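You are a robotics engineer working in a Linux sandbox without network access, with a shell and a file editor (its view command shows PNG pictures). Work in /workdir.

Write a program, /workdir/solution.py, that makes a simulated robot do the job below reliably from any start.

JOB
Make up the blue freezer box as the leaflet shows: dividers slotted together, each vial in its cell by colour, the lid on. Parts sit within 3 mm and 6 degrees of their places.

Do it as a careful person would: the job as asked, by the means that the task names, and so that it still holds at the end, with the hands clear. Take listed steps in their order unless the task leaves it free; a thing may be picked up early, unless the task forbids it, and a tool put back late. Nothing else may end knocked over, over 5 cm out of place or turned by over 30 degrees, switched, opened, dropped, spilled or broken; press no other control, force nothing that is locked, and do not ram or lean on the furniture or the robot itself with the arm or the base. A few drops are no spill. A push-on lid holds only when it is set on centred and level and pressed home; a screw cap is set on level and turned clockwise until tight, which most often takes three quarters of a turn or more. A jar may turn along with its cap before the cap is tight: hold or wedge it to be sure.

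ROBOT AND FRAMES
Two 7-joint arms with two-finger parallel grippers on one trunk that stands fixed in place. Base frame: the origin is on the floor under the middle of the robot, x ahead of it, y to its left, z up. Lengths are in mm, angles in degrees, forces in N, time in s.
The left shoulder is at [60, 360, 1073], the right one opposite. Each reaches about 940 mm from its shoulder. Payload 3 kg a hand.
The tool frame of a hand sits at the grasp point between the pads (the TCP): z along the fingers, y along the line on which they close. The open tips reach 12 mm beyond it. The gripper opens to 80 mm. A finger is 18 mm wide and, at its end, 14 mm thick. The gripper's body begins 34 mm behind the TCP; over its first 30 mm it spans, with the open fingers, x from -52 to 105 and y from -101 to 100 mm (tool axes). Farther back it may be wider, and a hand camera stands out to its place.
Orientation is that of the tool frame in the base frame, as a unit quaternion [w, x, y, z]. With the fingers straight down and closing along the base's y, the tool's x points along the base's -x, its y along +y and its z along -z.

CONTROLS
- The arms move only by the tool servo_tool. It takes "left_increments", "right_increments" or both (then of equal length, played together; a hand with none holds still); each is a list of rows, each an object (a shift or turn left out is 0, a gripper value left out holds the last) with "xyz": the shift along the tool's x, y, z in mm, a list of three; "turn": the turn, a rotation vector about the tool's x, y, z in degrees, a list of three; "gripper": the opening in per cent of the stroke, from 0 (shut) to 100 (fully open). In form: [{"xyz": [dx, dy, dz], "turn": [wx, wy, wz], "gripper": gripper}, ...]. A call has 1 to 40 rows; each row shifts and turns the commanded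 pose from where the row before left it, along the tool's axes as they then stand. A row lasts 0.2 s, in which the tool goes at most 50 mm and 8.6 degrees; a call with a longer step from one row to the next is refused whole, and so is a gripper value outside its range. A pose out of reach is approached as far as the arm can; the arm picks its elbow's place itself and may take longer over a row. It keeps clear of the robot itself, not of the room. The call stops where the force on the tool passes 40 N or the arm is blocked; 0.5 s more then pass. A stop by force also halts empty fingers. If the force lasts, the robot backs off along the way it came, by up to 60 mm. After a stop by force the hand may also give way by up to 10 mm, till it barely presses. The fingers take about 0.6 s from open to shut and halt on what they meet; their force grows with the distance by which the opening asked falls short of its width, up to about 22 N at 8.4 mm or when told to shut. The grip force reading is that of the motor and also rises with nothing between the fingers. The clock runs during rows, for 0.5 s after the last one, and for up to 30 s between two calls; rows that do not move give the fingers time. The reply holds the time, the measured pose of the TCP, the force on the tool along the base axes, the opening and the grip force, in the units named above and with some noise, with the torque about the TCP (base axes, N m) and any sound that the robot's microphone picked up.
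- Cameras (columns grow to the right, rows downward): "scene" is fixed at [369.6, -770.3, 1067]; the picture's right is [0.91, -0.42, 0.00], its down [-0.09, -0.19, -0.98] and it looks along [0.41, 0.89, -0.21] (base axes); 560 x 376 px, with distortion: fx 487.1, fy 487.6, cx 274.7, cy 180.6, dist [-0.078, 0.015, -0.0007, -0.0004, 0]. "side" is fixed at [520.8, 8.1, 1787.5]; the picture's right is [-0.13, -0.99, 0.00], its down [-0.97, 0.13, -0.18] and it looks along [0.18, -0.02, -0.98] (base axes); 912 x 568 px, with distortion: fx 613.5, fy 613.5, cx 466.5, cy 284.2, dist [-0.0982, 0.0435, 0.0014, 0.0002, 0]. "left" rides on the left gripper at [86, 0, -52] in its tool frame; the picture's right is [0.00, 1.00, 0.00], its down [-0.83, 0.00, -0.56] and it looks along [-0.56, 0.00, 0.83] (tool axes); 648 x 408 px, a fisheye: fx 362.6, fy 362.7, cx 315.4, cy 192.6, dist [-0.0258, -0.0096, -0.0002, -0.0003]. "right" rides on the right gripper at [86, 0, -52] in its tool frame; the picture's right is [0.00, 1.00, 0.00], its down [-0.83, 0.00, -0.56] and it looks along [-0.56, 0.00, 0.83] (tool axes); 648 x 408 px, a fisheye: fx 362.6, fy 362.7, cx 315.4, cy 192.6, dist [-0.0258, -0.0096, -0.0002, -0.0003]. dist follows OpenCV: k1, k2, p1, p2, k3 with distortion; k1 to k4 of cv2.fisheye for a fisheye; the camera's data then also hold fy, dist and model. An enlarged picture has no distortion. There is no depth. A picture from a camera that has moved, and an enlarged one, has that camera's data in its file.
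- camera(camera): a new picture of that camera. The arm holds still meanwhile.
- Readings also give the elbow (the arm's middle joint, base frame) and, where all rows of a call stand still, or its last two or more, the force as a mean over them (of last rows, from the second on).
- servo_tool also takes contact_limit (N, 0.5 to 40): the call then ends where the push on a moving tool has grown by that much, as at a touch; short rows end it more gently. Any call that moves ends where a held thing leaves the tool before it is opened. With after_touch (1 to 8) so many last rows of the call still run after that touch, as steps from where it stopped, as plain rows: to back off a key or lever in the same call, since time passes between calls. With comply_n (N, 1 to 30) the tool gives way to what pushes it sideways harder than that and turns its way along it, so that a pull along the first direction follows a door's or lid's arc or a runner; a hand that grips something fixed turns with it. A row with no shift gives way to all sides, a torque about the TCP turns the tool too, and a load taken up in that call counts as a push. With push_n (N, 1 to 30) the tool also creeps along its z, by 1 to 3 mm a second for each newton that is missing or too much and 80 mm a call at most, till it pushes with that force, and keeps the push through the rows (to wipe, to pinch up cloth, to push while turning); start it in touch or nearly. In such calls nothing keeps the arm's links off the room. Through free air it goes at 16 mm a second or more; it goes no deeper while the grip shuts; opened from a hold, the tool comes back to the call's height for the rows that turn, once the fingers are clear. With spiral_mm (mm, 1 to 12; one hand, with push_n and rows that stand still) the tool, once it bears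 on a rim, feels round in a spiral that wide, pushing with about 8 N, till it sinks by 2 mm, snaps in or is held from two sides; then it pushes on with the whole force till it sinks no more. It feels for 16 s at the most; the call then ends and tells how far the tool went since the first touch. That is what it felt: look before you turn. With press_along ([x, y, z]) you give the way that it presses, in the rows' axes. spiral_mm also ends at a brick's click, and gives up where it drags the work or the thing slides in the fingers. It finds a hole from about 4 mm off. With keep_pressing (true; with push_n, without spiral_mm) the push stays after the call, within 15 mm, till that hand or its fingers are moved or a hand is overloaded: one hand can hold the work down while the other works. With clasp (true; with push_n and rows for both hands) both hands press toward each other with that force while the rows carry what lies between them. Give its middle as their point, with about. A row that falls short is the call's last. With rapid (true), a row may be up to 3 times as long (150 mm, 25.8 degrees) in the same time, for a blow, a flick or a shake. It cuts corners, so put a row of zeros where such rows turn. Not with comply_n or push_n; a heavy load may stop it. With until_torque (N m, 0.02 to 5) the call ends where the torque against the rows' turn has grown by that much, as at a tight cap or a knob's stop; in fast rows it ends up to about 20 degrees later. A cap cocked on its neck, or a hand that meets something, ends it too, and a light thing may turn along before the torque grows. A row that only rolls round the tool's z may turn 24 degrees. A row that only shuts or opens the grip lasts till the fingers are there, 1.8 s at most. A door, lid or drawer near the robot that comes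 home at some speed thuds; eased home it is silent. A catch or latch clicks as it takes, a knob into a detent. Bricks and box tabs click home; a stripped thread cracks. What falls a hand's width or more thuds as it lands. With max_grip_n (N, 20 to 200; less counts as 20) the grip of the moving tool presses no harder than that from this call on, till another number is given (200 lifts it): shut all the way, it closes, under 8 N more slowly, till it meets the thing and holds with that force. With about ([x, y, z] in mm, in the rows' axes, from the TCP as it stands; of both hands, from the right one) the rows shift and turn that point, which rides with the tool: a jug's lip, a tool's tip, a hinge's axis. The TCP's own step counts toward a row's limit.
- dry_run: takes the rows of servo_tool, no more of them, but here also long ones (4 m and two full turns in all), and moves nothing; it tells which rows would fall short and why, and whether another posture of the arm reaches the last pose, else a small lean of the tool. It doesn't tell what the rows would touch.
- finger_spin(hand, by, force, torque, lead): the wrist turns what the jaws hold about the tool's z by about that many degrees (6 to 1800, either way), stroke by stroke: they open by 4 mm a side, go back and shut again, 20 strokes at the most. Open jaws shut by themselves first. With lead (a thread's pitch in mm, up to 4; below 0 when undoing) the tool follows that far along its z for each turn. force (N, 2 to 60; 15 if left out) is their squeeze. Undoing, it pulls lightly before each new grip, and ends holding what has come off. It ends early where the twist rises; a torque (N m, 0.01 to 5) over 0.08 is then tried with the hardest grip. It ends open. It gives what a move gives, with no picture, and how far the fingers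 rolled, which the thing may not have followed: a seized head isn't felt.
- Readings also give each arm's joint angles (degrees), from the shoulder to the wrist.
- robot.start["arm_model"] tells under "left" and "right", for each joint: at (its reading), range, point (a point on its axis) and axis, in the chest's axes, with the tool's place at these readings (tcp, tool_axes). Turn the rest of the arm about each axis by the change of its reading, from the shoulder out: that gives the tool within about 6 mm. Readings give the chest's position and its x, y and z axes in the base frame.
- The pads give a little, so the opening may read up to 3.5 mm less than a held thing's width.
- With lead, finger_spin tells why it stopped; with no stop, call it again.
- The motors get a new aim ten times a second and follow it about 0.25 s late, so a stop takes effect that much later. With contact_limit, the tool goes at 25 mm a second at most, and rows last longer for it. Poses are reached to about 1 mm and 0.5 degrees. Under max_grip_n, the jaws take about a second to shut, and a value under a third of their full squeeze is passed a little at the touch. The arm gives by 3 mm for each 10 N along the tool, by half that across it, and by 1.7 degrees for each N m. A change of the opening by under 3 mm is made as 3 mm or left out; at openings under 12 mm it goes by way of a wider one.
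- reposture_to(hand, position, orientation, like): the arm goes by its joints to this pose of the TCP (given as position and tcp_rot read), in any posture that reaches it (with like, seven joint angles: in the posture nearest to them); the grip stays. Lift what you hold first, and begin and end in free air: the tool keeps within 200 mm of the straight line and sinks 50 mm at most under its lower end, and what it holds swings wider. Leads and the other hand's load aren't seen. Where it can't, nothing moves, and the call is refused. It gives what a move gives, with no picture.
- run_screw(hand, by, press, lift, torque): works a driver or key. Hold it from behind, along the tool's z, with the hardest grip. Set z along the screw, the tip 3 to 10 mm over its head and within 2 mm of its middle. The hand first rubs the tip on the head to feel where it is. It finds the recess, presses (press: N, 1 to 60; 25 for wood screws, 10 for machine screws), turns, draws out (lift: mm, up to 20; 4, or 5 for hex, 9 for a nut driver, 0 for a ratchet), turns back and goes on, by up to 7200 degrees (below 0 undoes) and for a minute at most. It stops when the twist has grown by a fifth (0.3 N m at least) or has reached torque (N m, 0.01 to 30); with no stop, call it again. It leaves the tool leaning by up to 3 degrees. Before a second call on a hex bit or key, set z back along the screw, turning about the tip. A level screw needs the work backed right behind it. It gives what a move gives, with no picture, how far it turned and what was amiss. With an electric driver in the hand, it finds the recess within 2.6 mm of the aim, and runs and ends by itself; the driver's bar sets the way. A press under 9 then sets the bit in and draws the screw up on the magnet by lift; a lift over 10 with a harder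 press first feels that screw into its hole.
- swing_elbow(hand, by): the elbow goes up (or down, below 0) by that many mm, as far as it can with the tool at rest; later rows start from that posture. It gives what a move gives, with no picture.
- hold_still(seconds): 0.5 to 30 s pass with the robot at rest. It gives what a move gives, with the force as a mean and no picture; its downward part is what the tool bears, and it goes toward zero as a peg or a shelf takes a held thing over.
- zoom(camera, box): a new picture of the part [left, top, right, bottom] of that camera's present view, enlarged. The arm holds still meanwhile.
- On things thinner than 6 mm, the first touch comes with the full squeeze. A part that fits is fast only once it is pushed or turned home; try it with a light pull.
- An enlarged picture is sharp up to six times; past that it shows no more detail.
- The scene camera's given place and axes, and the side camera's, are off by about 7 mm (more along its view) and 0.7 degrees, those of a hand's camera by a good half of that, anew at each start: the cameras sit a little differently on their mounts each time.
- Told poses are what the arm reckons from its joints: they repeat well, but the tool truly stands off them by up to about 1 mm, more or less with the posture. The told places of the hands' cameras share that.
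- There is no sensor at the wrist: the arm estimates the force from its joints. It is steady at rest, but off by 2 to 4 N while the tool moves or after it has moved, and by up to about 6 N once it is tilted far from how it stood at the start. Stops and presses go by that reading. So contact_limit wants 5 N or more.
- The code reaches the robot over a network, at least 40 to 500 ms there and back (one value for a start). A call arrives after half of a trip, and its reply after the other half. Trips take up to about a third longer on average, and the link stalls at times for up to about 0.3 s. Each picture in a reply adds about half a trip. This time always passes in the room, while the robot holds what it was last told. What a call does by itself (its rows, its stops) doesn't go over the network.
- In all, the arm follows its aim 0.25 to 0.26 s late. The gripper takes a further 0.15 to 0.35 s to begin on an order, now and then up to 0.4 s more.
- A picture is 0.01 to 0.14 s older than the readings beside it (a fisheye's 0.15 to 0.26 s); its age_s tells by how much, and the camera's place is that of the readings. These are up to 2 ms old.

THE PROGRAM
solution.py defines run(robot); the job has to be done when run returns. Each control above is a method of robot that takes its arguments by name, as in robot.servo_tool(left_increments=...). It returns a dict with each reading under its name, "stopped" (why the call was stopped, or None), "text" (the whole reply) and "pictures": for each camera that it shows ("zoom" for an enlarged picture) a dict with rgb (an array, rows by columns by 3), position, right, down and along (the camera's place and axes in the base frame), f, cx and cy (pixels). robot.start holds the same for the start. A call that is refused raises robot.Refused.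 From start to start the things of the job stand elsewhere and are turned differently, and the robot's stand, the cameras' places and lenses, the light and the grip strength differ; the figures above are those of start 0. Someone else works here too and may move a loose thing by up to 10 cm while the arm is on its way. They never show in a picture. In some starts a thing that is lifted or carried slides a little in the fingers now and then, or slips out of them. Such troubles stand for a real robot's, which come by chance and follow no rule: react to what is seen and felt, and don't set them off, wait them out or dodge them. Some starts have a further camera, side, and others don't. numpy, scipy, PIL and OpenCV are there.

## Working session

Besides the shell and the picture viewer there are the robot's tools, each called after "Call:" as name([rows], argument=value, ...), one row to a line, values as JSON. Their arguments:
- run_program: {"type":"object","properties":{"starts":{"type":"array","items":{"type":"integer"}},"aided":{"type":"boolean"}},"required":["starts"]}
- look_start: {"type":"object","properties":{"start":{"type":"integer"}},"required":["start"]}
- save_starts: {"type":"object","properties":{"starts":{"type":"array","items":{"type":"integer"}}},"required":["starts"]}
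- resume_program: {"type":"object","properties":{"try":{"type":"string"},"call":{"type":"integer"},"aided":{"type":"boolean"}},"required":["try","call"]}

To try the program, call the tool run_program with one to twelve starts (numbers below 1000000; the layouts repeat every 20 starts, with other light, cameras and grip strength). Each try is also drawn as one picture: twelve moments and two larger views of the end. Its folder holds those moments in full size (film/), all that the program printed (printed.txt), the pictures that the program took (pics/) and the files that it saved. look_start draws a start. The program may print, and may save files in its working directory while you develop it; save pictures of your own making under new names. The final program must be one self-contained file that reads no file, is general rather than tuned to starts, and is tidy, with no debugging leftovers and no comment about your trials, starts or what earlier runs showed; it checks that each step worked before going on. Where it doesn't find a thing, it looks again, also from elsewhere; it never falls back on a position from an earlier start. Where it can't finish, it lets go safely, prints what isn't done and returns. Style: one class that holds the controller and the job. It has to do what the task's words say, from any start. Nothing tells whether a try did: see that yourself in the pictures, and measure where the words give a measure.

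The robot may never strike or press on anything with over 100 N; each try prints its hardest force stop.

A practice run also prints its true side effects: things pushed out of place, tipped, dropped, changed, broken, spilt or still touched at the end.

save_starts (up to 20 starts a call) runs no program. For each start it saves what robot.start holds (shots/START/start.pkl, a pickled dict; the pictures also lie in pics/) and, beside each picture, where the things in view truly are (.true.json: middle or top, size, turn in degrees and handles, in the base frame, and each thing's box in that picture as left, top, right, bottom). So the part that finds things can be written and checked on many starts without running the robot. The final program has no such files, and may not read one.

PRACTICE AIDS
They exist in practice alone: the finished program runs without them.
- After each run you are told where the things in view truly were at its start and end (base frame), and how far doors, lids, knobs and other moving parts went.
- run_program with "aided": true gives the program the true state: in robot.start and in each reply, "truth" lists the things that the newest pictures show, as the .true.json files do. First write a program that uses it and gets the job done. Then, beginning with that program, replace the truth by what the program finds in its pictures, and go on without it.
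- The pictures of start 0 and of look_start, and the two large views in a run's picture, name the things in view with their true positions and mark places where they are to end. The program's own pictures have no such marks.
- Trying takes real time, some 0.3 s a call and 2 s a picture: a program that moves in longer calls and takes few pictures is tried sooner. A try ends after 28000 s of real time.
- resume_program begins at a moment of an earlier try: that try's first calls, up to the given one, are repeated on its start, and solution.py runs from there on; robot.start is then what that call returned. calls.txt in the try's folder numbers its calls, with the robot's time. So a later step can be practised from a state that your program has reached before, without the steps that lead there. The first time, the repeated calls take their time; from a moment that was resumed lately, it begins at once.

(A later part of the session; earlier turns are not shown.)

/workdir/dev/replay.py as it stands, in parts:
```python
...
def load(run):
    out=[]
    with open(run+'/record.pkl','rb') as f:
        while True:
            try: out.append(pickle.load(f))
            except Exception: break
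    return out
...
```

Call:
run_program(starts=[366,371,377,363,370,379,376,373,378,367,365,362], aided=true)

```text
start 366: the program ran to its end; ended at 878 s after 555 calls; force stops 0; side effects: none; picture: runs/035_start366/film.png
truly, at the start (base frame, mm): long divider middle [661.0, 241.0, 770.0], turned -82.0 degrees; long divider middle [699.0, 246.0, 770.0], turned -82.0 degrees; short divider middle [573.0, 274.0, 770.0], turned -82.0 degrees; short divider middle [586.0, 185.0, 770.0], turned -82.0 degrees; short divider middle [613.0, 279.0, 770.0], turned -82.0 degrees; short divider middle [626.0, 190.0, 770.0], turned -82.0 degrees; red vial middle [643.0, -119.0, 753.0], turned 31.0 degrees; yellow vial middle [598.0, -208.0, 781.0], turned -93.0 degrees; purple vial middle [596.0, -248.0, 781.0], turned -93.0 degrees; green vial middle [594.0, -288.0, 781.0], turned -93.0 degrees; purple vial middle [637.0, -190.0, 781.0], turned -93.0 degrees; red vial middle [635.0, -230.0, 781.0], turned -93.0 degrees; yellow vial middle [524.0, -251.0, 748.0], turned 90.0 degrees; box lid middle [715.0, -234.0, 783.0], turned -93.0 degrees; vial board middle [663.0, -232.0, 755.0], turned -93.0 degrees; freezer box middle [668.0, 0.0, 775.0], turned -90.0 degrees
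truly, at the end (base frame, mm): long divider middle [680.0, 1.0, 782.0], turned -90.0 degrees; long divider middle [657.0, 1.0, 782.0], turned -90.0 degrees; short divider middle [669.0, -33.0, 782.0], turned 0.0 degrees; short divider middle [669.0, -11.0, 782.0], turned 180.0 degrees; short divider middle [668.0, 34.0, 782.0], turned 0.0 degrees; short divider middle [669.0, 12.0, 782.0], turned 0.0 degrees; red vial middle [646.0, -20.0, 793.0], turned -133.0 degrees; yellow vial middle [668.0, 46.0, 793.0], turned -154.0 degrees; purple vial middle [647.0, 23.0, 793.0], turned -16.0 degrees; green vial middle [669.0, 0.0, 793.0], turned -49.0 degrees; purple vial middle [690.0, -21.0, 793.0], turned -68.0 degrees; red vial middle [691.0, 23.0, 793.0], turned -27.0 degrees; yellow vial middle [669.0, -42.0, 793.0], turned 13.0 degrees; box lid middle [668.0, 1.0, 811.0], turned -90.0 degrees; divider board middle [629.0, 236.0, 751.0], turned -82.0 degrees; vial board middle [663.0, -232.0, 755.0], turned -93.0 degrees
The freezer box is made up.
real 1513 cpu 208 sim 877.8

start 371: the program ran to its end; ended at 805 s after 563 calls; force stops 0; side effects: none; picture: runs/035_start371/film.png
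truly, at the start (base frame, mm): long divider middle [773.0, 358.0, 770.0], turned -75.0 degrees; long divider middle [810.0, 368.0, 770.0], turned -75.0 degrees; short divider middle [682.0, 380.0, 770.0], turned -75.0 degrees; short divider middle [706.0, 293.0, 770.0], turned -75.0 degrees; short divider middle [721.0, 390.0, 770.0], turned -75.0 degrees; short divider middle [744.0, 303.0, 770.0], turned -75.0 degrees; red vial middle [699.0, -9.0, 748.0], turned 174.0 degrees; yellow vial middle [686.0, -109.0, 781.0], turned -98.0 degrees; purple vial middle [680.0, -148.0, 781.0], turned -98.0 degrees; green vial middle [649.0, -198.0, 781.0], turned -163.0 degrees; purple vial middle [727.0, -94.0, 781.0], turned -98.0 degrees; red vial middle [721.0, -134.0, 781.0], turned -98.0 degrees; yellow vial middle [731.0, -253.0, 748.0], turned 172.0 degrees; box lid middle [811.0, -104.0, 783.0], turned 67.0 degrees; vial board middle [748.0, -138.0, 755.0], turned -98.0 degrees; freezer box middle [768.0, 100.0, 775.0], turned -90.0 degrees
truly, at the end (base frame, mm): long divider middle [779.0, 101.0, 782.0], turned -90.0 degrees; long divider middle [757.0, 101.0, 782.0], turned -90.0 degrees; short divider middle [769.0, 67.0, 782.0], turned 0.0 degrees; short divider middle [768.0, 90.0, 782.0], turned 0.0 degrees; short divider middle [768.0, 135.0, 782.0], turned 0.0 degrees; short divider middle [768.0, 112.0, 782.0], turned 0.0 degrees; red vial middle [746.0, 79.0, 793.0], turned 124.0 degrees; yellow vial middle [769.0, 145.0, 793.0], turned -65.0 degrees; purple vial middle [747.0, 123.0, 793.0], turned -55.0 degrees; green vial middle [768.0, 100.0, 793.0], turned -126.0 degrees; purple vial middle [791.0, 79.0, 793.0], turned -95.0 degrees; red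 vial middle [791.0, 124.0, 793.0], turned -44.0 degrees; yellow vial middle [769.0, 57.0, 793.0], turned -72.0 degrees; box lid middle [769.0, 101.0, 811.0], turned 90.0 degrees
The freezer box is made up.
real 1463 cpu 185 sim 805.2

start 377: the program ran to its end; ended at 967 s after 597 calls; force stops 0; side effects: none; picture: runs/035_start377/film.png
truly, at the start (base frame, mm): long divider middle [718.0, 347.0, 770.0], turned -76.0 degrees; long divider middle [755.0, 356.0, 770.0], turned -76.0 degrees; short divider middle [627.0, 370.0, 770.0], turned -76.0 degrees; short divider middle [649.0, 283.0, 770.0], turned -76.0 degrees; short divider middle [666.0, 380.0, 770.0], turned -76.0 degrees; short divider middle [688.0, 293.0, 770.0], turned -76.0 degrees; red vial middle [643.0, -26.0, 771.0], turned 166.0 degrees; yellow vial middle [632.0, -110.0, 781.0], turned -90.0 degrees; purple vial middle [632.0, -150.0, 781.0], turned -90.0 degrees; green vial middle [632.0, -190.0, 781.0], turned -90.0 degrees; purple vial middle [670.0, -90.0, 781.0], turned -90.0 degrees; red vial middle [670.0, -130.0, 781.0], turned -90.0 degrees; yellow vial middle [564.0, -179.0, 748.0], turned -101.0 degrees; box lid middle [750.0, -130.0, 783.0], turned -90.0 degrees; vial board middle [698.0, -130.0, 755.0], turned -90.0 degrees; divider board middle [687.0, 339.0, 751.0], turned -76.0 degrees
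truly, at the end (base frame, mm): long divider middle [730.0, 99.0, 782.0], turned -90.0 degrees; long divider middle [708.0, 99.0, 782.0], turned -90.0 degrees; short divider middle [719.0, 66.0, 782.0], turned 0.0 degrees; short divider middle [719.0, 88.0, 782.0], turned 0.0 degrees; short divider middle [719.0, 133.0, 782.0], turned 0.0 degrees; short divider middle [719.0, 110.0, 782.0], turned 0.0 degrees; red vial middle [742.0, 121.0, 793.0], turned -170.0 degrees; yellow vial middle [719.0, 144.0, 793.0], turned -94.0 degrees; purple vial middle [741.0, 77.0, 793.0], turned -25.0 degrees; green vial middle [719.0, 99.0, 793.0], turned 86.0 degrees; purple vial middle [696.0, 121.0, 793.0], turned -47.0 degrees; red vial middle [697.0, 77.0, 793.0], turned -25.0 degrees; yellow vial middle [718.0, 54.0, 793.0], turned 42.0 degrees; box lid middle [719.0, 100.0, 811.0], turned -90.0 degrees; divider board middle [687.0, 339.0, 751.0], turned -76.0 degrees
Trying again: the lid is not where it was.
The freezer box is made up.
real 1485 cpu 76 sim 966.9

start 363: the program ran to its end; ended at 1096 s after 665 calls; force stops 0; side effects: none; picture: runs/035_start363/film.png
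truly, at the start (base frame, mm): long divider middle [815.0, 204.0, 770.0], turned -74.0 degrees; long divider middle [852.0, 214.0, 770.0], turned -74.0 degrees; short divider middle [724.0, 225.0, 770.0], turned -74.0 degrees; short divider middle [748.0, 138.0, 770.0], turned -74.0 degrees; short divider middle [762.0, 236.0, 770.0], turned -74.0 degrees; short divider middle [787.0, 149.0, 770.0], turned -74.0 degrees; red vial middle [732.0, -220.0, 781.0], turned -90.0 degrees; yellow vial middle [732.0, -260.0, 781.0], turned -90.0 degrees; purple vial middle [732.0, -300.0, 781.0], turned -90.0 degrees; green vial middle [689.0, -350.0, 771.0], turned 121.0 degrees; purple vial middle [730.0, -180.0, 771.0], turned -129.0 degrees; red vial middle [770.0, -280.0, 781.0], turned -90.0 degrees; yellow vial middle [752.0, -374.0, 771.0], turned 96.0 degrees; box lid middle [850.0, -280.0, 783.0], turned -90.0 degrees; divider board middle [784.0, 195.0, 751.0], turned -74.0 degrees; vial board middle [798.0, -280.0, 755.0], turned -90.0 degrees
truly, at the end (base frame, mm): long divider middle [807.0, -49.0, 782.0], turned -90.0 degrees; long divider middle [830.0, -50.0, 782.0], turned -90.0 degrees; short divider middle [819.0, -61.0, 782.0], turned 0.0 degrees; short divider middle [819.0, -38.0, 782.0], turned 0.0 degrees; short divider middle [819.0, -83.0, 782.0], turned 0.0 degrees; short divider middle [819.0, -16.0, 782.0], turned 0.0 degrees; red vial middle [796.0, -73.0, 793.0], turned -100.0 degrees; yellow vial middle [819.0, -95.0, 793.0], turned -125.0 degrees; purple vial middle [842.0, -72.0, 793.0], turned -116.0 degrees; green vial middle [819.0, -50.0, 793.0], turned 120.0 degrees; purple vial middle [796.0, -28.0, 793.0], turned 168.0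 degrees; red vial middle [842.0, -28.0, 793.0], turned -71.0 degrees; yellow vial middle [819.0, -5.0, 793.0], turned 74.0 degrees; box lid middle [819.0, -50.0, 811.0], turned -90.0 degrees
Trying again: the long divider slipped from the fingers.
Trying again: the lid is not where it was.
The freezer box is made up.
real 1663 cpu 122 sim 1096.2

start 370: the program ran to its end; ended at 787 s after 573 calls; force stops 0; side effects: none; picture: runs/035_start370/film.png
truly, at the start (base frame, mm): long divider middle [824.0, 404.0, 770.0], turned -84.0 degrees; long divider middle [861.0, 407.0, 770.0], turned -84.0 degrees; short divider middle [738.0, 441.0, 770.0], turned -84.0 degrees; short divider middle [746.0, 351.0, 770.0], turned -84.0 degrees; short divider middle [777.0, 444.0, 770.0], turned -84.0 degrees; short divider middle [786.0, 355.0, 770.0], turned -84.0 degrees; red vial middle [739.0, -6.0, 781.0], turned -79.0 degrees; yellow vial middle [747.0, -46.0, 781.0], turned -79.0 degrees; purple vial middle [755.0, -85.0, 781.0], turned -79.0 degrees; green vial middle [763.0, -124.0, 781.0], turned -79.0 degrees; purple vial middle [780.0, -19.0, 781.0], turned -79.0 degrees; red vial middle [788.0, -58.0, 781.0], turned -79.0 degrees; yellow vial middle [794.0, -152.0, 771.0], turned 170.0 degrees; box lid middle [867.0, -42.0, 783.0], turned -79.0 degrees; vial board middle [816.0, -53.0, 755.0], turned -79.0 degrees; divider board middle [792.0, 401.0, 751.0], turned -84.0 degrees
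truly, at the end (base frame, mm): long divider middle [830.0, 150.0, 782.0], turned -90.0 degrees; long divider middle [807.0, 150.0, 782.0], turned -90.0 degrees; short divider middle [819.0, 184.0, 782.0], turned -180.0 degrees; short divider middle [818.0, 162.0, 782.0], turned 0.0 degrees; short divider middle [819.0, 117.0, 782.0], turned -180.0 degrees; short divider middle [818.0, 139.0, 782.0], turned 0.0 degrees; red vial middle [841.0, 173.0, 793.0], turned -64.0 degrees; yellow vial middle [819.0, 196.0, 793.0], turned -63.0 degrees; purple vial middle [796.0, 173.0, 793.0], turned -36.0 degrees; green vial middle [819.0, 150.0, 793.0], turned -36.0 degrees; purple vial middle [842.0, 128.0, 793.0], turned -26.0 degrees; red vial middle [797.0, 128.0, 793.0], turned -51.0 degrees; yellow vial middle [818.0, 106.0, 793.0], turned -176.0 degrees; box lid middle [819.0, 150.0, 811.0], turned -90.0 degrees
The freezer box is made up.
real 1262 cpu 66 sim 787.2

start 379: the program ran to its end; ended at 794 s after 530 calls; force stops 0; side effects: none; picture: runs/035_start379/film.png
truly, at the start (base frame, mm): long divider middle [716.0, 337.0, 770.0], turned -77.0 degrees; long divider middle [753.0, 346.0, 770.0], turned -77.0 degrees; short divider middle [626.0, 362.0, 770.0], turned -77.0 degrees; short divider middle [646.0, 275.0, 770.0], turned -77.0 degrees; short divider middle [664.0, 371.0, 770.0], turned -77.0 degrees; short divider middle [685.0, 284.0, 770.0], turned -77.0 degrees; red vial middle [637.0, -36.0, 781.0], turned -94.0 degrees; yellow vial middle [635.0, -76.0, 781.0], turned -94.0 degrees; purple vial middle [632.0, -116.0, 781.0], turned -94.0 degrees; green vial middle [666.0, -219.0, 748.0], turned -4.0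 degrees; purple vial middle [674.0, -58.0, 781.0], turned -94.0 degrees; red vial middle [671.0, -98.0, 781.0], turned -94.0 degrees; yellow vial middle [608.0, -151.0, 781.0], turned 157.0 degrees; box lid middle [763.0, -78.0, 783.0], turned -111.0 degrees; divider board middle [685.0, 330.0, 751.0], turned -77.0 degrees; vial board middle [699.0, -100.0, 755.0], turned -94.0 degrees
truly, at the end (base frame, mm): long divider middle [729.0, 100.0, 782.0], turned -90.0 degrees; long divider middle [706.0, 100.0, 782.0], turned -90.0 degrees; short divider middle [717.0, 66.0, 782.0], turned 0.0 degrees; short divider middle [717.0, 89.0, 782.0], turned 0.0 degrees; short divider middle [717.0, 134.0, 782.0], turned -1.0 degrees; short divider middle [718.0, 111.0, 782.0], turned 0.0 degrees; red vial middle [739.0, 123.0, 793.0], turned -87.0 degrees; yellow vial middle [717.0, 145.0, 793.0], turned -78.0 degrees; purple vial middle [695.0, 123.0, 793.0], turned -58.0 degrees; green vial middle [719.0, 99.0, 793.0], turned 78.0 degrees; purple vial middle [740.0, 78.0, 793.0], turned -24.0 degrees; red vial middle [695.0, 77.0, 793.0], turned -55.0 degrees; yellow vial middle [717.0, 55.0, 793.0], turned -102.0 degrees; box lid middle [717.0, 101.0, 811.0], turned -90.0 degrees; divider board middle [685.0, 330.0, 751.0], turned -77.0 degrees
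The freezer box is made up.
real 1245 cpu 73 sim 794.2

start 376: the program ran to its end; ended at 738 s after 540 calls; force stops 0; side effects: none; picture: runs/035_start376/film.png
truly, at the start (base frame, mm): long divider middle [613.0, 302.0, 770.0], turned -86.0 degrees; long divider middle [651.0, 305.0, 770.0], turned -86.0 degrees; short divider middle [529.0, 342.0, 770.0], turned -86.0 degrees; short divider middle [535.0, 252.0, 770.0], turned -86.0 degrees; short divider middle [569.0, 345.0, 770.0], turned -86.0 degrees; short divider middle [575.0, 255.0, 770.0], turned -86.0 degrees; red vial middle [534.0, -87.0, 771.0], turned 112.0 degrees; yellow vial middle [542.0, -162.0, 781.0], turned -72.0 degrees; purple vial middle [555.0, -200.0, 781.0], turned -72.0 degrees; green vial middle [542.0, -248.0, 781.0], turned 107.0 degrees; purple vial middle [572.0, -131.0, 781.0], turned -72.0 degrees; red vial middle [585.0, -169.0, 781.0], turned -72.0 degrees; yellow vial middle [597.0, -207.0, 781.0], turned -72.0 degrees; box lid middle [661.0, -143.0, 783.0], turned -72.0 degrees; freezer box middle [618.0, 50.0, 775.0], turned -90.0 degrees; vial board middle [611.0, -160.0, 755.0], turned -72.0 degrees
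truly, at the end (base frame, mm): long divider middle [630.0, 50.0, 782.0], turned -90.0 degrees; long divider middle [608.0, 51.0, 782.0], turned -90.0 degrees; short divider middle [619.0, 17.0, 782.0], turned 0.0 degrees; short divider middle [619.0, 39.0, 782.0], turned 0.0 degrees; short divider middle [619.0, 84.0, 782.0], turned 0.0 degrees; short divider middle [619.0, 62.0, 782.0], turned 0.0 degrees; red vial middle [641.0, 73.0, 793.0], turned 125.0 degrees; yellow vial middle [619.0, 95.0, 793.0], turned -52.0 degrees; purple vial middle [596.0, 73.0, 793.0], turned 0.0 degrees; green vial middle [618.0, 51.0, 793.0], turned 88.0 degrees; purple vial middle [642.0, 28.0, 793.0], turned -24.0 degrees; red vial middle [596.0, 29.0, 793.0], turned -25.0 degrees; yellow vial middle [619.0, 6.0, 793.0], turned -16.0 degrees; box lid middle [619.0, 51.0, 811.0], turned -90.0 degrees; divider board middle [582.0, 300.0, 751.0], turned -86.0 degrees; vial board middle [611.0, -160.0, 755.0], turned -72.0 degrees
The freezer box is made up.
real 1182 cpu 65 sim 737.5

start 373: the program ran to its end; ended at 718 s after 560 calls; force stops 0; side effects: none; picture: runs/035_start373/film.png
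truly, at the start (base frame, mm): long divider middle [699.0, 233.0, 770.0], turned -82.0 degrees; long divider middle [736.0, 239.0, 770.0], turned -82.0 degrees; short divider middle [611.0, 267.0, 770.0], turned -82.0 degrees; short divider middle [624.0, 178.0, 770.0], turned -82.0 degrees; short divider middle [651.0, 272.0, 770.0], turned -82.0 degrees; short divider middle [663.0, 183.0, 770.0], turned -82.0 degrees; red vial middle [588.0, -129.0, 771.0], turned -111.0 degrees; yellow vial middle [582.0, -210.0, 781.0], turned -90.0 degrees; purple vial middle [582.0, -250.0, 781.0], turned -90.0 degrees; green vial middle [516.0, -273.0, 748.0], turned -91.0 degrees; purple vial middle [633.0, -129.0, 771.0], turned -114.0 degrees; red vial middle [620.0, -230.0, 781.0], turned -90.0 degrees; yellow vial middle [644.0, -328.0, 771.0], turned 108.0 degrees; box lid middle [716.0, -242.0, 783.0], turned -161.0 degrees; vial board middle [648.0, -230.0, 755.0], turned -90.0 degrees; divider board middle [667.0, 229.0, 751.0], turned -82.0 degrees
truly, at the end (base frame, mm): long divider middle [680.0, 0.0, 782.0], turned -90.0 degrees; long divider middle [658.0, 0.0, 782.0], turned -90.0 degrees; short divider middle [669.0, -34.0, 782.0], turned 0.0 degrees; short divider middle [669.0, -11.0, 782.0], turned 0.0 degrees; short divider middle [668.0, 34.0, 782.0], turned 0.0 degrees; short divider middle [669.0, 11.0, 782.0], turned 0.0 degrees; red vial middle [692.0, 23.0, 793.0], turned -96.0 degrees; yellow vial middle [669.0, -44.0, 793.0], turned -94.0 degrees; purple vial middle [647.0, 22.0, 793.0], turned -14.0 degrees; green vial middle [669.0, 1.0, 793.0], turned 103.0 degrees; purple vial middle [692.0, -22.0, 793.0], turned -105.0 degrees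; red vial middle [646.0, -23.0, 793.0], turned -97.0 degrees; yellow vial middle [668.0, 46.0, 793.0], turned 89.0 degrees; box lid middle [669.0, 1.0, 811.0], turned -90.0 degrees; vial board middle [648.0, -230.0, 755.0], turned -90.0 degrees; divider board middle [667.0, 229.0, 751.0], turned -82.0 degrees
The freezer box is made up.
real 1227 cpu 71 sim 717.6

start 378: the program ran to its end; ended at 703 s after 538 calls; force stops 0; side effects: none; picture: runs/035_start378/film.png
truly, at the start (base frame, mm): long divider middle [832.0, 296.0, 770.0], turned -62.0 degrees; long divider middle [865.0, 313.0, 770.0], turned -62.0 degrees; short divider middle [738.0, 297.0, 770.0], turned -62.0 degrees; short divider middle [780.0, 218.0, 770.0], turned -62.0 degrees; short divider middle [774.0, 316.0, 770.0], turned -62.0 degrees; short divider middle [816.0, 236.0, 770.0], turned -62.0 degrees; red vial middle [732.0, -120.0, 781.0], turned -90.0 degrees; yellow vial middle [732.0, -160.0, 781.0], turned -90.0 degrees; purple vial middle [732.0, -200.0, 781.0], turned -90.0 degrees; green vial middle [688.0, -222.0, 771.0], turned 8.0 degrees; purple vial middle [770.0, -140.0, 781.0], turned -90.0 degrees; red vial middle [770.0, -180.0, 781.0], turned -90.0 degrees; yellow vial middle [770.0, -220.0, 781.0], turned -90.0 degrees; box lid middle [861.0, -162.0, 783.0], turned -81.0 degrees; vial board middle [798.0, -180.0, 755.0], turned -90.0 degrees; divider board middle [803.0, 281.0, 751.0], turned -62.0 degrees
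truly, at the end (base frame, mm): long divider middle [830.0, 51.0, 782.0], turned -90.0 degrees; long divider middle [807.0, 51.0, 782.0], turned -90.0 degrees; short divider middle [818.0, 40.0, 782.0], turned 0.0 degrees; short divider middle [818.0, 62.0, 782.0], turned 0.0 degrees; short divider middle [819.0, 17.0, 782.0], turned 0.0 degrees; short divider middle [819.0, 84.0, 782.0], turned 0.0 degrees; red vial middle [841.0, 73.0, 793.0], turned -59.0 degrees; yellow vial middle [820.0, 95.0, 793.0], turned -80.0 degrees; purple vial middle [841.0, 29.0, 793.0], turned -115.0 degrees; green vial middle [818.0, 50.0, 793.0], turned 57.0 degrees; purple vial middle [797.0, 73.0, 793.0], turned -55.0 degrees; red vial middle [798.0, 29.0, 793.0], turned -102.0 degrees; yellow vial middle [819.0, 7.0, 793.0], turned -110.0 degrees; box lid middle [819.0, 52.0, 811.0], turned -90.0 degrees
The freezer box is made up.
real 1179 cpu 75 sim 702.6

start 367: the program ran to its end; ended at 688 s after 517 calls; force stops 0; side effects: none; picture: runs/035_start367/film.png
truly, at the start (base frame, mm): long divider middle [774.0, 188.0, 770.0], turned -80.0 degrees; long divider middle [812.0, 195.0, 770.0], turned -80.0 degrees; short divider middle [686.0, 219.0, 770.0], turned -80.0 degrees; short divider middle [701.0, 130.0, 770.0], turned -80.0 degrees; short divider middle [725.0, 226.0, 770.0], turned -80.0 degrees; short divider middle [740.0, 137.0, 770.0], turned -80.0 degrees; red vial middle [690.0, -213.0, 781.0], turned -98.0 degrees; yellow vial middle [685.0, -253.0, 781.0], turned -98.0 degrees; purple vial middle [679.0, -292.0, 781.0], turned -98.0 degrees; green vial middle [674.0, -332.0, 781.0], turned -98.0 degrees; purple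 vial middle [725.0, -238.0, 781.0], turned -98.0 degrees; red vial middle [719.0, -278.0, 781.0], turned -98.0 degrees; yellow vial middle [714.0, -317.0, 781.0], turned -98.0 degrees; box lid middle [799.0, -289.0, 783.0], turned -98.0 degrees; divider board middle [743.0, 183.0, 751.0], turned -80.0 degrees; freezer box middle [768.0, -50.0, 775.0], turned -90.0 degrees
truly, at the end (base frame, mm): long divider middle [780.0, -50.0, 782.0], turned -90.0 degrees; long divider middle [757.0, -50.0, 782.0], turned -90.0 degrees; short divider middle [769.0, -61.0, 782.0], turned 0.0 degrees; short divider middle [768.0, -39.0, 782.0], turned 1.0 degrees; short divider middle [769.0, -84.0, 782.0], turned 0.0 degrees; short divider middle [768.0, -16.0, 782.0], turned 0.0 degrees; red vial middle [792.0, -28.0, 793.0], turned -116.0 degrees; yellow vial middle [769.0, -5.0, 793.0], turned -154.0 degrees; purple vial middle [746.0, -28.0, 793.0], turned -111.0 degrees; green vial middle [768.0, -50.0, 793.0], turned -130.0 degrees; purple vial middle [792.0, -72.0, 793.0], turned -121.0 degrees; red vial middle [746.0, -72.0, 793.0], turned -103.0 degrees; yellow vial middle [769.0, -95.0, 793.0], turned -9.0 degrees; box lid middle [769.0, -50.0, 811.0], turned -90.0 degrees
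The freezer box is made up.
real 1131 cpu 62 sim 687.9

start 365: the program ran to its end; ended at 854 s after 558 calls; force stops 0; side effects: none; picture: runs/035_start365/film.png
truly, at the start (base frame, mm): long divider middle [681.0, 345.0, 770.0], turned -82.0 degrees; long divider middle [718.0, 350.0, 770.0], turned -82.0 degrees; short divider middle [593.0, 378.0, 770.0], turned -82.0 degrees; short divider middle [605.0, 289.0, 770.0], turned -82.0 degrees; short divider middle [633.0, 383.0, 770.0], turned -82.0 degrees; short divider middle [645.0, 294.0, 770.0], turned -82.0 degrees; red vial middle [596.0, -8.0, 748.0], turned 3.0 degrees; yellow vial middle [581.0, -108.0, 781.0], turned -87.0 degrees; purple vial middle [584.0, -148.0, 781.0], turned -87.0 degrees; green vial middle [586.0, -187.0, 781.0], turned -87.0 degrees; purple vial middle [618.0, -85.0, 781.0], turned -87.0 degrees; red vial middle [620.0, -125.0, 781.0], turned -87.0 degrees; yellow vial middle [538.0, -216.0, 771.0], turned 107.0 degrees; box lid middle [700.0, -121.0, 783.0], turned -87.0 degrees; vial board middle [648.0, -124.0, 755.0], turned -87.0 degrees; divider board middle [649.0, 340.0, 751.0], turned -82.0 degrees
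truly, at the end (base frame, mm): long divider middle [680.0, 101.0, 782.0], turned -90.0 degrees; long divider middle [658.0, 101.0, 782.0], turned -90.0 degrees; short divider middle [669.0, 67.0, 782.0], turned 0.0 degrees; short divider middle [669.0, 112.0, 782.0], turned 0.0 degrees; short divider middle [669.0, 134.0, 782.0], turned 0.0 degrees; short divider middle [668.0, 90.0, 782.0], turned 1.0 degrees; red vial middle [646.0, 77.0, 793.0], turned -57.0 degrees; yellow vial middle [669.0, 56.0, 793.0], turned -95.0 degrees; purple vial middle [691.0, 78.0, 793.0], turned -75.0 degrees; green vial middle [669.0, 101.0, 793.0], turned -11.0 degrees; purple vial middle [646.0, 123.0, 793.0], turned -27.0 degrees; red vial middle [691.0, 123.0, 793.0], turned -73.0 degrees; yellow vial middle [668.0, 146.0, 793.0], turned 128.0 degrees; box lid middle [669.0, 101.0, 811.0], turned -90.0 degrees; divider board middle [649.0, 340.0, 751.0], turned -82.0 degrees
The freezer box is made up.
real 1493 cpu 225 sim 853.8

start 362: the program ran to its end; ended at 858 s after 542 calls; force stops 0; side effects: none; picture: runs/035_start362/film.png
truly, at the start (base frame, mm): long divider middle [701.0, 332.0, 770.0], turned -66.0 degrees; long divider middle [736.0, 348.0, 770.0], turned -66.0 degrees; short divider middle [608.0, 340.0, 770.0], turned -66.0 degrees; short divider middle [644.0, 258.0, 770.0], turned -66.0 degrees; short divider middle [645.0, 356.0, 770.0], turned -66.0 degrees; short divider middle [681.0, 274.0, 770.0], turned -66.0 degrees; red vial middle [632.0, -70.0, 781.0], turned -90.0 degrees; yellow vial middle [632.0, -110.0, 781.0], turned -90.0 degrees; purple vial middle [632.0, -150.0, 781.0], turned -90.0 degrees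; green vial middle [597.0, -259.0, 748.0], turned -3.0 degrees; purple vial middle [670.0, -90.0, 781.0], turned -90.0 degrees; red vial middle [670.0, -130.0, 781.0], turned -90.0 degrees; yellow vial middle [670.0, -170.0, 781.0], turned -90.0 degrees; box lid middle [763.0, -147.0, 783.0], turned -21.0 degrees; vial board middle [698.0, -130.0, 755.0], turned -90.0 degrees; divider board middle [672.0, 319.0, 751.0], turned -66.0 degrees
truly, at the end (base frame, mm): long divider middle [729.0, 100.0, 782.0], turned -90.0 degrees; long divider middle [707.0, 101.0, 782.0], turned -90.0 degrees; short divider middle [718.0, 67.0, 782.0], turned 0.0 degrees; short divider middle [718.0, 89.0, 782.0], turned 0.0 degrees; short divider middle [718.0, 134.0, 782.0], turned 0.0 degrees; short divider middle [718.0, 112.0, 782.0], turned 0.0 degrees; red vial middle [741.0, 123.0, 793.0], turned -87.0 degrees; yellow vial middle [718.0, 145.0, 793.0], turned -73.0 degrees; purple vial middle [696.0, 122.0, 793.0], turned -62.0 degrees; green vial middle [718.0, 101.0, 793.0], turned 9.0 degrees; purple vial middle [741.0, 79.0, 793.0], turned -17.0 degrees; red vial middle [695.0, 78.0, 793.0], turned -14.0 degrees; yellow vial middle [719.0, 56.0, 793.0], turned -121.0 degrees; box lid middle [718.0, 101.0, 811.0], turned 90.0 degrees; divider board middle [672.0, 319.0, 751.0], turned -66.0 degrees
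The freezer box is made up.
real 1373 cpu 67 sim 857.8
```

```bash
cd /workdir; ls runs/035_start366; python3 - <<'E'
import pickle
f=open('runs/035_start366/record.pkl','rb'); last=None
while True:
    try: r=pickle.load(f)
    except EOFError: break
    if r[2].get('truth') and r[0] in('zoom','camera'): last=r
for t in last[2]['truth']: print({k:v for k,v in t.items() if k not in('box','boxes')})
E
grep -n -B6 -A3 "lid is not where" runs/035_start377/log.txt runs/035_start363/log.txt | cut -c1-230
```

```text
calls.txt
end.pkl
film
film.png
log.txt
pics
printed.txt
record.pkl
solution.py
{'name': 'long divider', 'centre': [680.0, 1.0, 782.0], 'size': [109.0, 2.0, 40.0], 'yaw': -90.0, 'tilt': 0, 'foot_top_z': [762.0, 802.0]}
{'name': 'long divider', 'centre': [657.0, 1.0, 782.0], 'size': [109.0, 2.0, 40.0], 'yaw': -90.0, 'tilt': 0, 'foot_top_z': [762.0, 802.0]}
{'name': 'short divider', 'centre': [669.0, -33.0, 782.0], 'size': [64.0, 2.0, 40.0], 'yaw': 0.0, 'tilt': 0, 'foot_top_z': [762.0, 802.0]}
{'name': 'short divider', 'centre': [669.0, -11.0, 782.0], 'size': [64.0, 2.0, 40.0], 'yaw': 180.0, 'tilt': 0, 'foot_top_z': [762.0, 802.0]}
{'name': 'short divider', 'centre': [668.0, 34.0, 782.0], 'size': [64.0, 2.0, 40.0], 'yaw': 0.0, 'tilt': 0, 'foot_top_z': [762.0, 802.0]}
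{'name': 'short divider', 'centre': [669.0, 12.0, 782.0], 'size': [64.0, 2.0, 40.0], 'yaw': 0.0, 'tilt': 0, 'foot_top_z': [762.0, 802.0]}
{'name': 'red vial', 'centre': [646.0, -20.0, 793.0], 'size': [17.0, 17.0, 62.0], 'yaw': -133.0, 'tilt': 0, 'foot_top_z': [762.0, 824.0]}
{'name': 'yellow vial', 'centre': [668.0, 46.0, 793.0], 'size': [17.0, 17.0, 62.0], 'yaw': -154.0, 'tilt': 0, 'foot_top_z': [762.0, 824.0]}
{'name': 'purple vial', 'centre': [647.0, 23.0, 793.0], 'size': [17.0, 17.0, 62.0], 'yaw': -16.0, 'tilt': 0, 'foot_top_z': [762.0, 824.0]}
{'name': 'green vial', 'centre': [669.0, 0.0, 793.0], 'size': [17.0, 17.0, 62.0], 'yaw': -49.0, 'tilt': 0, 'foot_top_z': [762.0, 824.0]}
{'name': 'purple vial', 'centre': [690.0, -21.0, 793.0], 'size': [17.0, 17.0, 62.0], 'yaw': -68.0, 'tilt': 0, 'foot_top_z': [762.0, 824.0]}
{'name': 'red vial', 'centre': [691.0, 23.0, 793.0], 'size': [17.0, 17.0, 62.0], 'yaw': -27.0, 'tilt': 0, 'foot_top_z': [762.0, 824.0]}
{'name': 'yellow vial', 'centre': [669.0, -42.0, 793.0], 'size': [17.0, 17.0, 62.0], 'yaw': 13.0, 'tilt': 0, 'foot_top_z': [762.0, 824.0]}
{'name': 'box lid', 'centre': [668.0, 1.0, 811.0], 'size': [123.0, 78.0, 66.0], 'yaw': -90.0, 'tilt': 0, 'foot_top_z': [778.0, 844.0]}
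{'name': 'freezer box', 'centre': [669.0, 1.0, 775.0], 'size': [122.0, 77.0, 34.0], 'yaw': -90.0, 'tilt': 0, 'foot_top_z': [758.0, 792.0]}
{'name': 'chill block', 'centre': [668.0, 0.0, 754.0], 'size': [150.0, 110.0, 28.0], 'yaw': -90.0, 'tilt': 0, 'foot_top_z': [740.0, 768.0]}
runs/035_start377/log.txt-549-   [501] fit set_in red vial n=2 q=0.75 at [695.21  81.17 762.65] yaw 90.4 lean 3.2 d [-0.05 -0.06 -0.19] [ 0.46 -3.12  0.  ]
runs/035_start377/log.txt-550-   [502] t=816.4 servo right [695.9, 75.9, 929.9] w 27.3 F [0.2, -0.3, 0.0]  
runs/035_start377/log.txt-551-   [503] t=818.1 servo right [695.9, 76.0, 930.4] w 54.3 F [0.2, -0.1, 0.4]  
runs/035_start377/log.txt-552-   [504] t=821.0 repos right [749.6, -131.3, 930.8] w 54.3 F [1.4, -0.4, -1.3]  
runs/035_start377/log.txt-553-   [505] t=822.8 servo right [749.7, -131.2, 861.5] w 54.3 F [1.3, -1.6, -1.4]  
runs/035_start377/log.txt-554-   [507] fit pick blue lid n=1 q=0.29 at [ 751.99 -129.84  749.06] yaw -90.8 lean 0.8 d [-0.79  1.14  0.04] [-0.06  0.27 -0.47]
runs/035_start377/log.txt:555:Trying again: the lid is not where it was.
runs/035_start377/log.txt-556-   [508] t=826.0 servo right [749.3, -130.9, 930.8] w 54.3 F [2.7, -1.6, -0.2]  
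runs/035_start377/log.txt-557-   [509] t=827.7 servo right [749.4, -130.8, 930.9] w 79.9 F [2.3, -1.4, -0.3]  
runs/035_start377/log.txt-558-   [510] t=831.5 repos right [747.2, -258.8, 971.1] w 79.9 F [1.0, -1.1, -0.7]  
--
runs/035_start363/log.txt-669-   [608] fit set_in red vial n=2 q=0.72 at [796.44 -73.2  762.44] yaw 0.2 lean 1.5 d [-0.18 -0.79 -0.75] [-0.3  -1.44 -0.  ]
runs/035_start363/log.txt-670-   [609] t=1010.1 servo right [795.1, -72.1, 931.2] w 28.1 F [0.7, 0.3, 0.3]  
runs/035_start363/log.txt-671-   [610] t=1011.7 servo right [795.0, -72.1, 931.9] w 54.0 F [0.6, 0.3, 0.7]  
runs/035_start363/log.txt-672-   [611] t=1013.4 repos right [850.9, -281.7, 931.1] w 54.0 F [0.5, -0.8, -0.5]  
runs/035_start363/log.txt-673-   [612] t=1015.0 servo right [851.3, -281.6, 862.2] w 54.0 F [1.0, -0.1, 1.0]  
runs/035_start363/log.txt-674-   [614] fit pick blue lid n=1 q=0.19 at [ 852.31 -280.34  750.08] yaw -89.8 lean 0.1 d [0.11 1.49 0.04] [0.05 0.05 0.03]
runs/035_start363/log.txt:675:Trying again: the lid is not where it was.
runs/035_start363/log.txt-676-   [615] t=1018.0 servo right [851.3, -281.6, 931.1] w 54.0 F [0.6, -0.1, 1.4]  
runs/035_start363/log.txt-677-   [616] t=1019.6 servo right [851.5, -281.5, 931.5] w 79.9 F [0.6, -0.1, 1.7]  
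runs/035_start363/log.txt-678-   [617] t=1022.8 repos right [821.6, -406.0, 971.5] w 79.9 F [1.1, -0.7, 0.9]  
```

```bash
cd /workdir; grep -h "fit pick blue lid" runs/03[2-5]*/log.txt | sed 's/.*q=\([0-9.]*\).*/\1/' | sort -n | tr '\n' ' '; echo; grep -n "fit pick blue lid" runs/035*/log.txt | cut -c1-150; cat dev/replay.py | head -70; ls runs/035_start363/pics | tail -12
```

```text
0.18 0.19 0.21 0.24 0.29 0.29 0.47 0.47 0.48 0.49 0.53 0.54 0.55 0.55 0.55 0.58 0.59 0.61 0.61 0.61 0.61 0.62 0.62 0.63 0.64 0.64 0.64 0.64 0.64 0.64 0.64 0.64 0.64 0.65 0.65 0.65 0.66 0.66 0.66 0.67 0.67 0.68 0.68 0.69 0.69 0.69 0.69 0.69 0.69 0.70 0.70 0.70 0.71 0.71 0.71 
runs/035_start362/log.txt:558:   [512] fit pick blue lid n=1 q=0.71 at [ 761.75 -147.29  750.15] yaw -20.8 lean 0.2 d [-1.53 -0.31  0.12] [ 0.33 -0.73
runs/035_start363/log.txt:674:   [614] fit pick blue lid n=1 q=0.19 at [ 852.31 -280.34  750.08] yaw -89.8 lean 0.1 d [0.11 1.49 0.04] [0.05 0.05 0.03
runs/035_start363/log.txt:687:   [633] fit pick blue lid n=1 q=0.71 at [ 835.36 -306.71  750.73] yaw -90.3 lean 0.2 d [-0.05  0.33  0.11] [ 0.41 -0.39
runs/035_start365/log.txt:573:   [525] fit pick blue lid n=1 q=0.70 at [ 700.51 -121.55  749.92] yaw 93.1 lean 0.4 d [-0.76  0.44  0.24] [-0.06  0.16 
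runs/035_start366/log.txt:607:   [526] fit pick blue lid n=1 q=0.55 at [ 714.83 -234.58  750.11] yaw 86.9 lean 0.2 d [-0.17  0.42  0.32] [0.2  0.63 0.
runs/035_start367/log.txt:524:   [489] fit pick blue lid n=1 q=0.61 at [ 798.73 -290.45  750.1 ] yaw 82.4 lean 0.6 d [-0.78  0.58  0.27] [-0.13 -0.17 
runs/035_start370/log.txt:558:   [524] fit pick blue lid n=1 q=0.61 at [869.89 -42.55 749.88] yaw -78.2 lean 0.7 d [0.66 1.71 0.27] [-0.04 -0.63  1.19
runs/035_start370/log.txt:577:   [544] fit pick blue lid n=1 q=0.64 at [703.63 101.52 740.76] yaw -90.9 lean 0.3 d [-0.59 -2.    0.09] [ 0.14 -0.27 -0
runs/035_start371/log.txt:587:   [534] fit pick blue lid n=1 q=0.61 at [ 810.01 -103.81  750.12] yaw -112.3 lean 0.4 d [ 0.67 -2.04  0.29] [0.06 0.05 
runs/035_start373/log.txt:591:   [532] fit pick blue lid n=1 q=0.64 at [ 715.62 -242.97  750.36] yaw 18.3 lean 0.4 d [-0.89 -0.02  0.39] [-0.03  0.45 
runs/035_start376/log.txt:550:   [511] fit pick blue lid n=1 q=0.69 at [ 661.77 -144.49  749.62] yaw 107.8 lean 0.2 d [-1.21  0.17  0.15] [ 0.35  0.19
runs/035_start377/log.txt:554:   [507] fit pick blue lid n=1 q=0.29 at [ 751.99 -129.84  749.06] yaw -90.8 lean 0.8 d [-0.79  1.14  0.04] [-0.06  0.27
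runs/035_start377/log.txt:572:   [526] fit pick blue lid n=1 q=0.67 at [ 727.6  -112.22  748.93] yaw -91.6 lean 0.5 d [0.2  0.95 0.37] [0.16 0.16 0.32
runs/035_start377/log.txt:616:   [568] fit pick blue lid n=1 q=0.63 at [719.28  98.77 778.15] yaw -90.2 lean 0.5 d [-0.82 -0.67  0.15] [ 0.14 -0.47 -0
runs/035_start378/log.txt:564:   [510] fit pick blue lid n=1 q=0.53 at [ 859.93 -162.03  748.49] yaw -80.6 lean 0.4 d [ 0.02 -1.89  0.04] [-0.22 -0.56
runs/035_start379/log.txt:581:   [501] fit pick blue lid n=1 q=0.64 at [763.27 -78.95 748.7 ] yaw 69.2 lean 0.3 d [-1.03  0.59  0.17] [-0.08 -0.16 -0.
"""python3 dev/replay.py RUN [first last [filter]] : replays a run's record through src/, drawing fits between those calls"""
import sys,pickle,glob,os,numpy as np,cv2
sys.path.insert(0,'/workdir/dev')
def load(run):
    out=[]
    with open(run+'/record.pkl','rb') as f:
        while True:
            try: out.append(pickle.load(f))
            except Exception: break
    return out
class Done(BaseException): pass
class Replay:
    replay=True
    class Refused(Exception): pass
    def __init__(s,run,last=10**9):
        s.rec=load(run); s.start=s.rec[0][2]; s.i=0; s.last=last; s.n=0
        for p in s.start['pictures'].values(): p['rgb']=cv2.imdecode(p['rgb'],1)
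        s.pics=[f for f in sorted(glob.glob(run+'/pics/*.png'),key=lambda f:int(os.path.basename(f).split('_')[0])) if not os.path.basename(f).startswith('000')]
    def __getattr__(s,name):
        def call(**a):
            s.i+=1
            if s.i>=len(s.rec) or s.n>=s.last: raise Done()
            n,b,r=s.rec[s.i]
            if n=='refused': raise s.Refused(r['text'])
            if n!=name: print('DIVERGED at',s.i,name,'recorded',n); raise Done()
            s.n+=1
            for p in r['pictures'].values(): p['rgb']=cv2.imread(s.pics.pop(0))[...,::-1].copy()
            return r
        return call
def module(src=None):
    G={'__name__':'sol'}
    text=open(src).read() if src else ''.join(open('/workdir/src/'+f).read() for f in ('a_core.py','b_job.py','z_dev.py'))
    exec(compile(text,'/workdir/solution.py','exec'),G); return G
def overlay(G,view,it,things,z=2,crop=True,text=''):
    im=(255*(view.rgb/255.)**0.7).astype(np.uint8)[...,::-1].copy()
    m=G['match'](view,it,[o for o in things if o is not it],2)
    P=G['project'](view,G['moved'](it.pose,it.shape.corners))
    lo=np.maximum(P.min(0)-30,0).astype(int); hi=np.minimum(P.max(0)+30,view.size).astype(int)
    if not crop or (hi-lo).min()<20: lo=np.zeros(2,int); hi=view.size
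    z=480/(hi-lo).max()
    im=cv2.resize(im[lo[1]:hi[1],lo[0]:hi[0]],None,fx=z,fy=z,interpolation=cv2.INTER_CUBIC)
    if m is not None:
        e=G['moved'](it.pose,m.edges); a=(G['project'](view,e[:,0]*.75+e[:,1]*.25)-lo+.5)*z-.5; b=(G['project'](view,e[:,0]*.25+e[:,1]*.75)-lo+.5)*z-.5
        for i in range(len(a)):
            ok=m.strength[i]>0.3 and abs(m.offset[i])<1
            cv2.line(im,tuple((a[i]*16).astype(int)),tuple((b[i]*16).astype(int)),(0,255,0) if ok else (255,0,255),1,cv2.LINE_AA,4)
    cv2.putText(im,text,(3,14),0,.45,(0,255,255),1,cv2.LINE_AA)
    return im
if __name__=='__main__':
    from mont import mont
    import re,io,contextlib
    run=glob.glob('/workdir/runs/'+sys.argv[1]+'*')[0]
    first,last=(int(sys.argv[2]),int(sys.argv[3])) if len(sys.argv)>3 else (0,10**9)
    pat=sys.argv[4] if len(sys.argv)>4 else '.'
    G=module(run+'/solution.py' if os.environ.get('OLD') else None); ims=[]
    def hook(views,item,things,q,caller):
        n=G['_LOG'].calls
        if first<=n<=last and re.search(pat,caller+' '+item.kind) and len(ims)<36:
            for v in views: ims.append(overlay(G,v,item,things,crop=not os.environ.get('FULL'),text=f'{n} {caller} {item.kind} {q:.2f}'))
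    G['_LOG'].hook=hook
    buf=io.StringIO()
    try:
        with contextlib.redirect_stdout(buf): G['run'](Replay(run,last))
    except Done: pass
    on=first==0
    for l in buf.getvalue().split('\n'):
        m=re.match(r'\s+\[(\d+)\]',l)
        if m: on=int(m.group(1))>=first
        if on and not os.environ.get('QUIET') or 'DIVERGED' in l: print(l)
    if ims:
699_zoom.json
699_zoom.png
700_zoom.json
700_zoom.png
703_zoom.json
703_zoom.png
704_zoom.json
704_zoom.png
716_zoom.json
716_zoom.png
717_zoom.json
717_zoom.png
```

```bash
cd /workdir; cat > dev/endoff.py <<'E'
"""offsets of the parts from their seats, relative to the box, from the truth at the end"""
import pickle,sys,glob,numpy as np
worst=[]
for d in sys.argv[1:]:
    f=open(d+'/record.pkl','rb'); last=None
    while True:
        try: r=pickle.load(f)
        except EOFError: break
        T=r[2].get('truth')
        if T and r[0] in('zoom','camera') and any(t['name']=='freezer box' for t in T): last=T
    if not last: continue
    box=next(t for t in last if t['name']=='freezer box'); out=[]
    for t in last:
        if 'vial' in t['name'] and 'board' not in t['name'] and abs(t['centre'][2]-793)<3:
            o=np.array(t['centre'][:2])-box['centre'][:2]; o=o-22.5*np.round(o/22.5)
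            out.append((round(float(np.hypot(*o)),1),t['tilt']))
    print(d[5:],box['centre'],box['yaw'],sorted(out)[::-1][:3]); worst+=out
w=np.array(worst); print(len(w),np.percentile(w[:,0],[50,90,99,100]),np.percentile(w[:,1],[50,90,99,100]))
E
python3 dev/endoff.py runs/035* runs/032* runs/033*
```

```text
035_start362 [718.0, 101.0, 775.0] -90.0 [(1.6, 0), (1.0, 0), (1.0, 0)]
035_start363 [819.0, -50.0, 775.0] -90.0 [(0.7, 0), (0.7, 0), (0.7, 0)]
035_start365 [669.0, 101.0, 775.0] -90.0 [(1.6, 0), (1.0, 0), (0.7, 0)]
035_start366 [669.0, 1.0, 775.0] -90.0 [(2.0, 0), (1.6, 0), (1.6, 0)]
035_start367 [769.0, -50.0, 775.0] -90.0 [(1.0, 0), (0.7, 0), (0.7, 0)]
035_start370 [818.0, 150.0, 775.0] -90.0 [(1.6, 0), (1.6, 0), (1.4, 0)]
035_start371 [768.0, 101.0, 775.0] -90.0 [(1.6, 0), (1.4, 0), (1.4, 0)]
035_start373 [669.0, 0.0, 775.0] -90.0 [(1.4, 0), (1.0, 0), (1.0, 0)]
035_start376 [619.0, 51.0, 775.0] -90.0 [(1.0, 0), (1.0, 0), (0.7, 0)]
035_start377 [719.0, 99.0, 775.0] -90.0 [(1.0, 0), (0.7, 0), (0.7, 0)]
035_start378 [819.0, 51.0, 775.0] -90.0 [(1.6, 0), (1.4, 0), (1.4, 0)]
035_start379 [717.0, 100.0, 775.0] -90.0 [(2.2, 0), (0.7, 0), (0.7, 0)]
032_start300 [769.0, -1.0, 775.0] -90.0 [(1.6, 0), (1.4, 0), (1.0, 0)]
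032_start301 [618.0, 50.0, 775.0] -90.0 []
032_start302 [718.0, 100.0, 775.0] -90.0 [(1.4, 0), (0.7, 0), (0.7, 0)]
032_start304 [668.0, 100.0, 775.0] -90.0 []
032_start305 [668.0, 100.0, 775.0] -90.0 [(1.6, 0), (1.6, 0), (1.4, 0)]
032_start307 [769.0, -50.0, 775.0] -90.0 [(2.2, 0), (1.0, 0), (1.0, 0)]
032_start309 [718.0, -51.0, 775.0] -89.0 []
032_start312 [768.0, 150.0, 775.0] -90.0 [(2.0, 0), (1.6, 0), (1.6, 0)]
032_start313 [669.0, 1.0, 775.0] -90.0 [(1.6, 0), (1.0, 0), (1.0, 0)]
032_start314 [719.0, 1.0, 775.0] -90.0 [(2.0, 0), (1.4, 0), (1.0, 0)]
032_start315 [668.0, 50.0, 775.0] -90.0 [(1.6, 0), (1.4, 0), (1.4, 0)]
032_start318 [818.0, 51.0, 775.0] -90.0 [(1.6, 0), (1.6, 0), (1.4, 0)]
033_start320 [768.0, 1.0, 775.0] -90.0 [(1.6, 0), (1.4, 0), (1.0, 0)]
033_start321 [619.0, 50.0, 775.0] -90.0 [(1.4, 0), (1.0, 0), (1.0, 0)]
033_start322 [718.0, 100.0, 775.0] -90.0 [(1.6, 0), (1.0, 0), (1.0, 0)]
033_start323 [819.0, -49.0, 775.0] -90.0 [(1.0, 0), (0.7, 0), (0.7, 0)]
033_start324 [668.0, 100.0, 775.0] -90.0 [(1.0, 0), (0.7, 0), (0.7, 0)]
033_start329 [719.0, -50.0, 775.0] -90.0 [(2.2, 0), (1.6, 0), (1.4, 0)]
033_start330 [818.0, 150.0, 775.0] -90.0 [(0.7, 0), (0.7, 0), (0.7, 0)]
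033_start334 [718.0, 0.0, 775.0] -90.0 [(1.0, 0), (0.7, 0), (0.7, 0)]
195 [0.7 1.6 2.2 2.2] [0. 0. 0. 0.]
```

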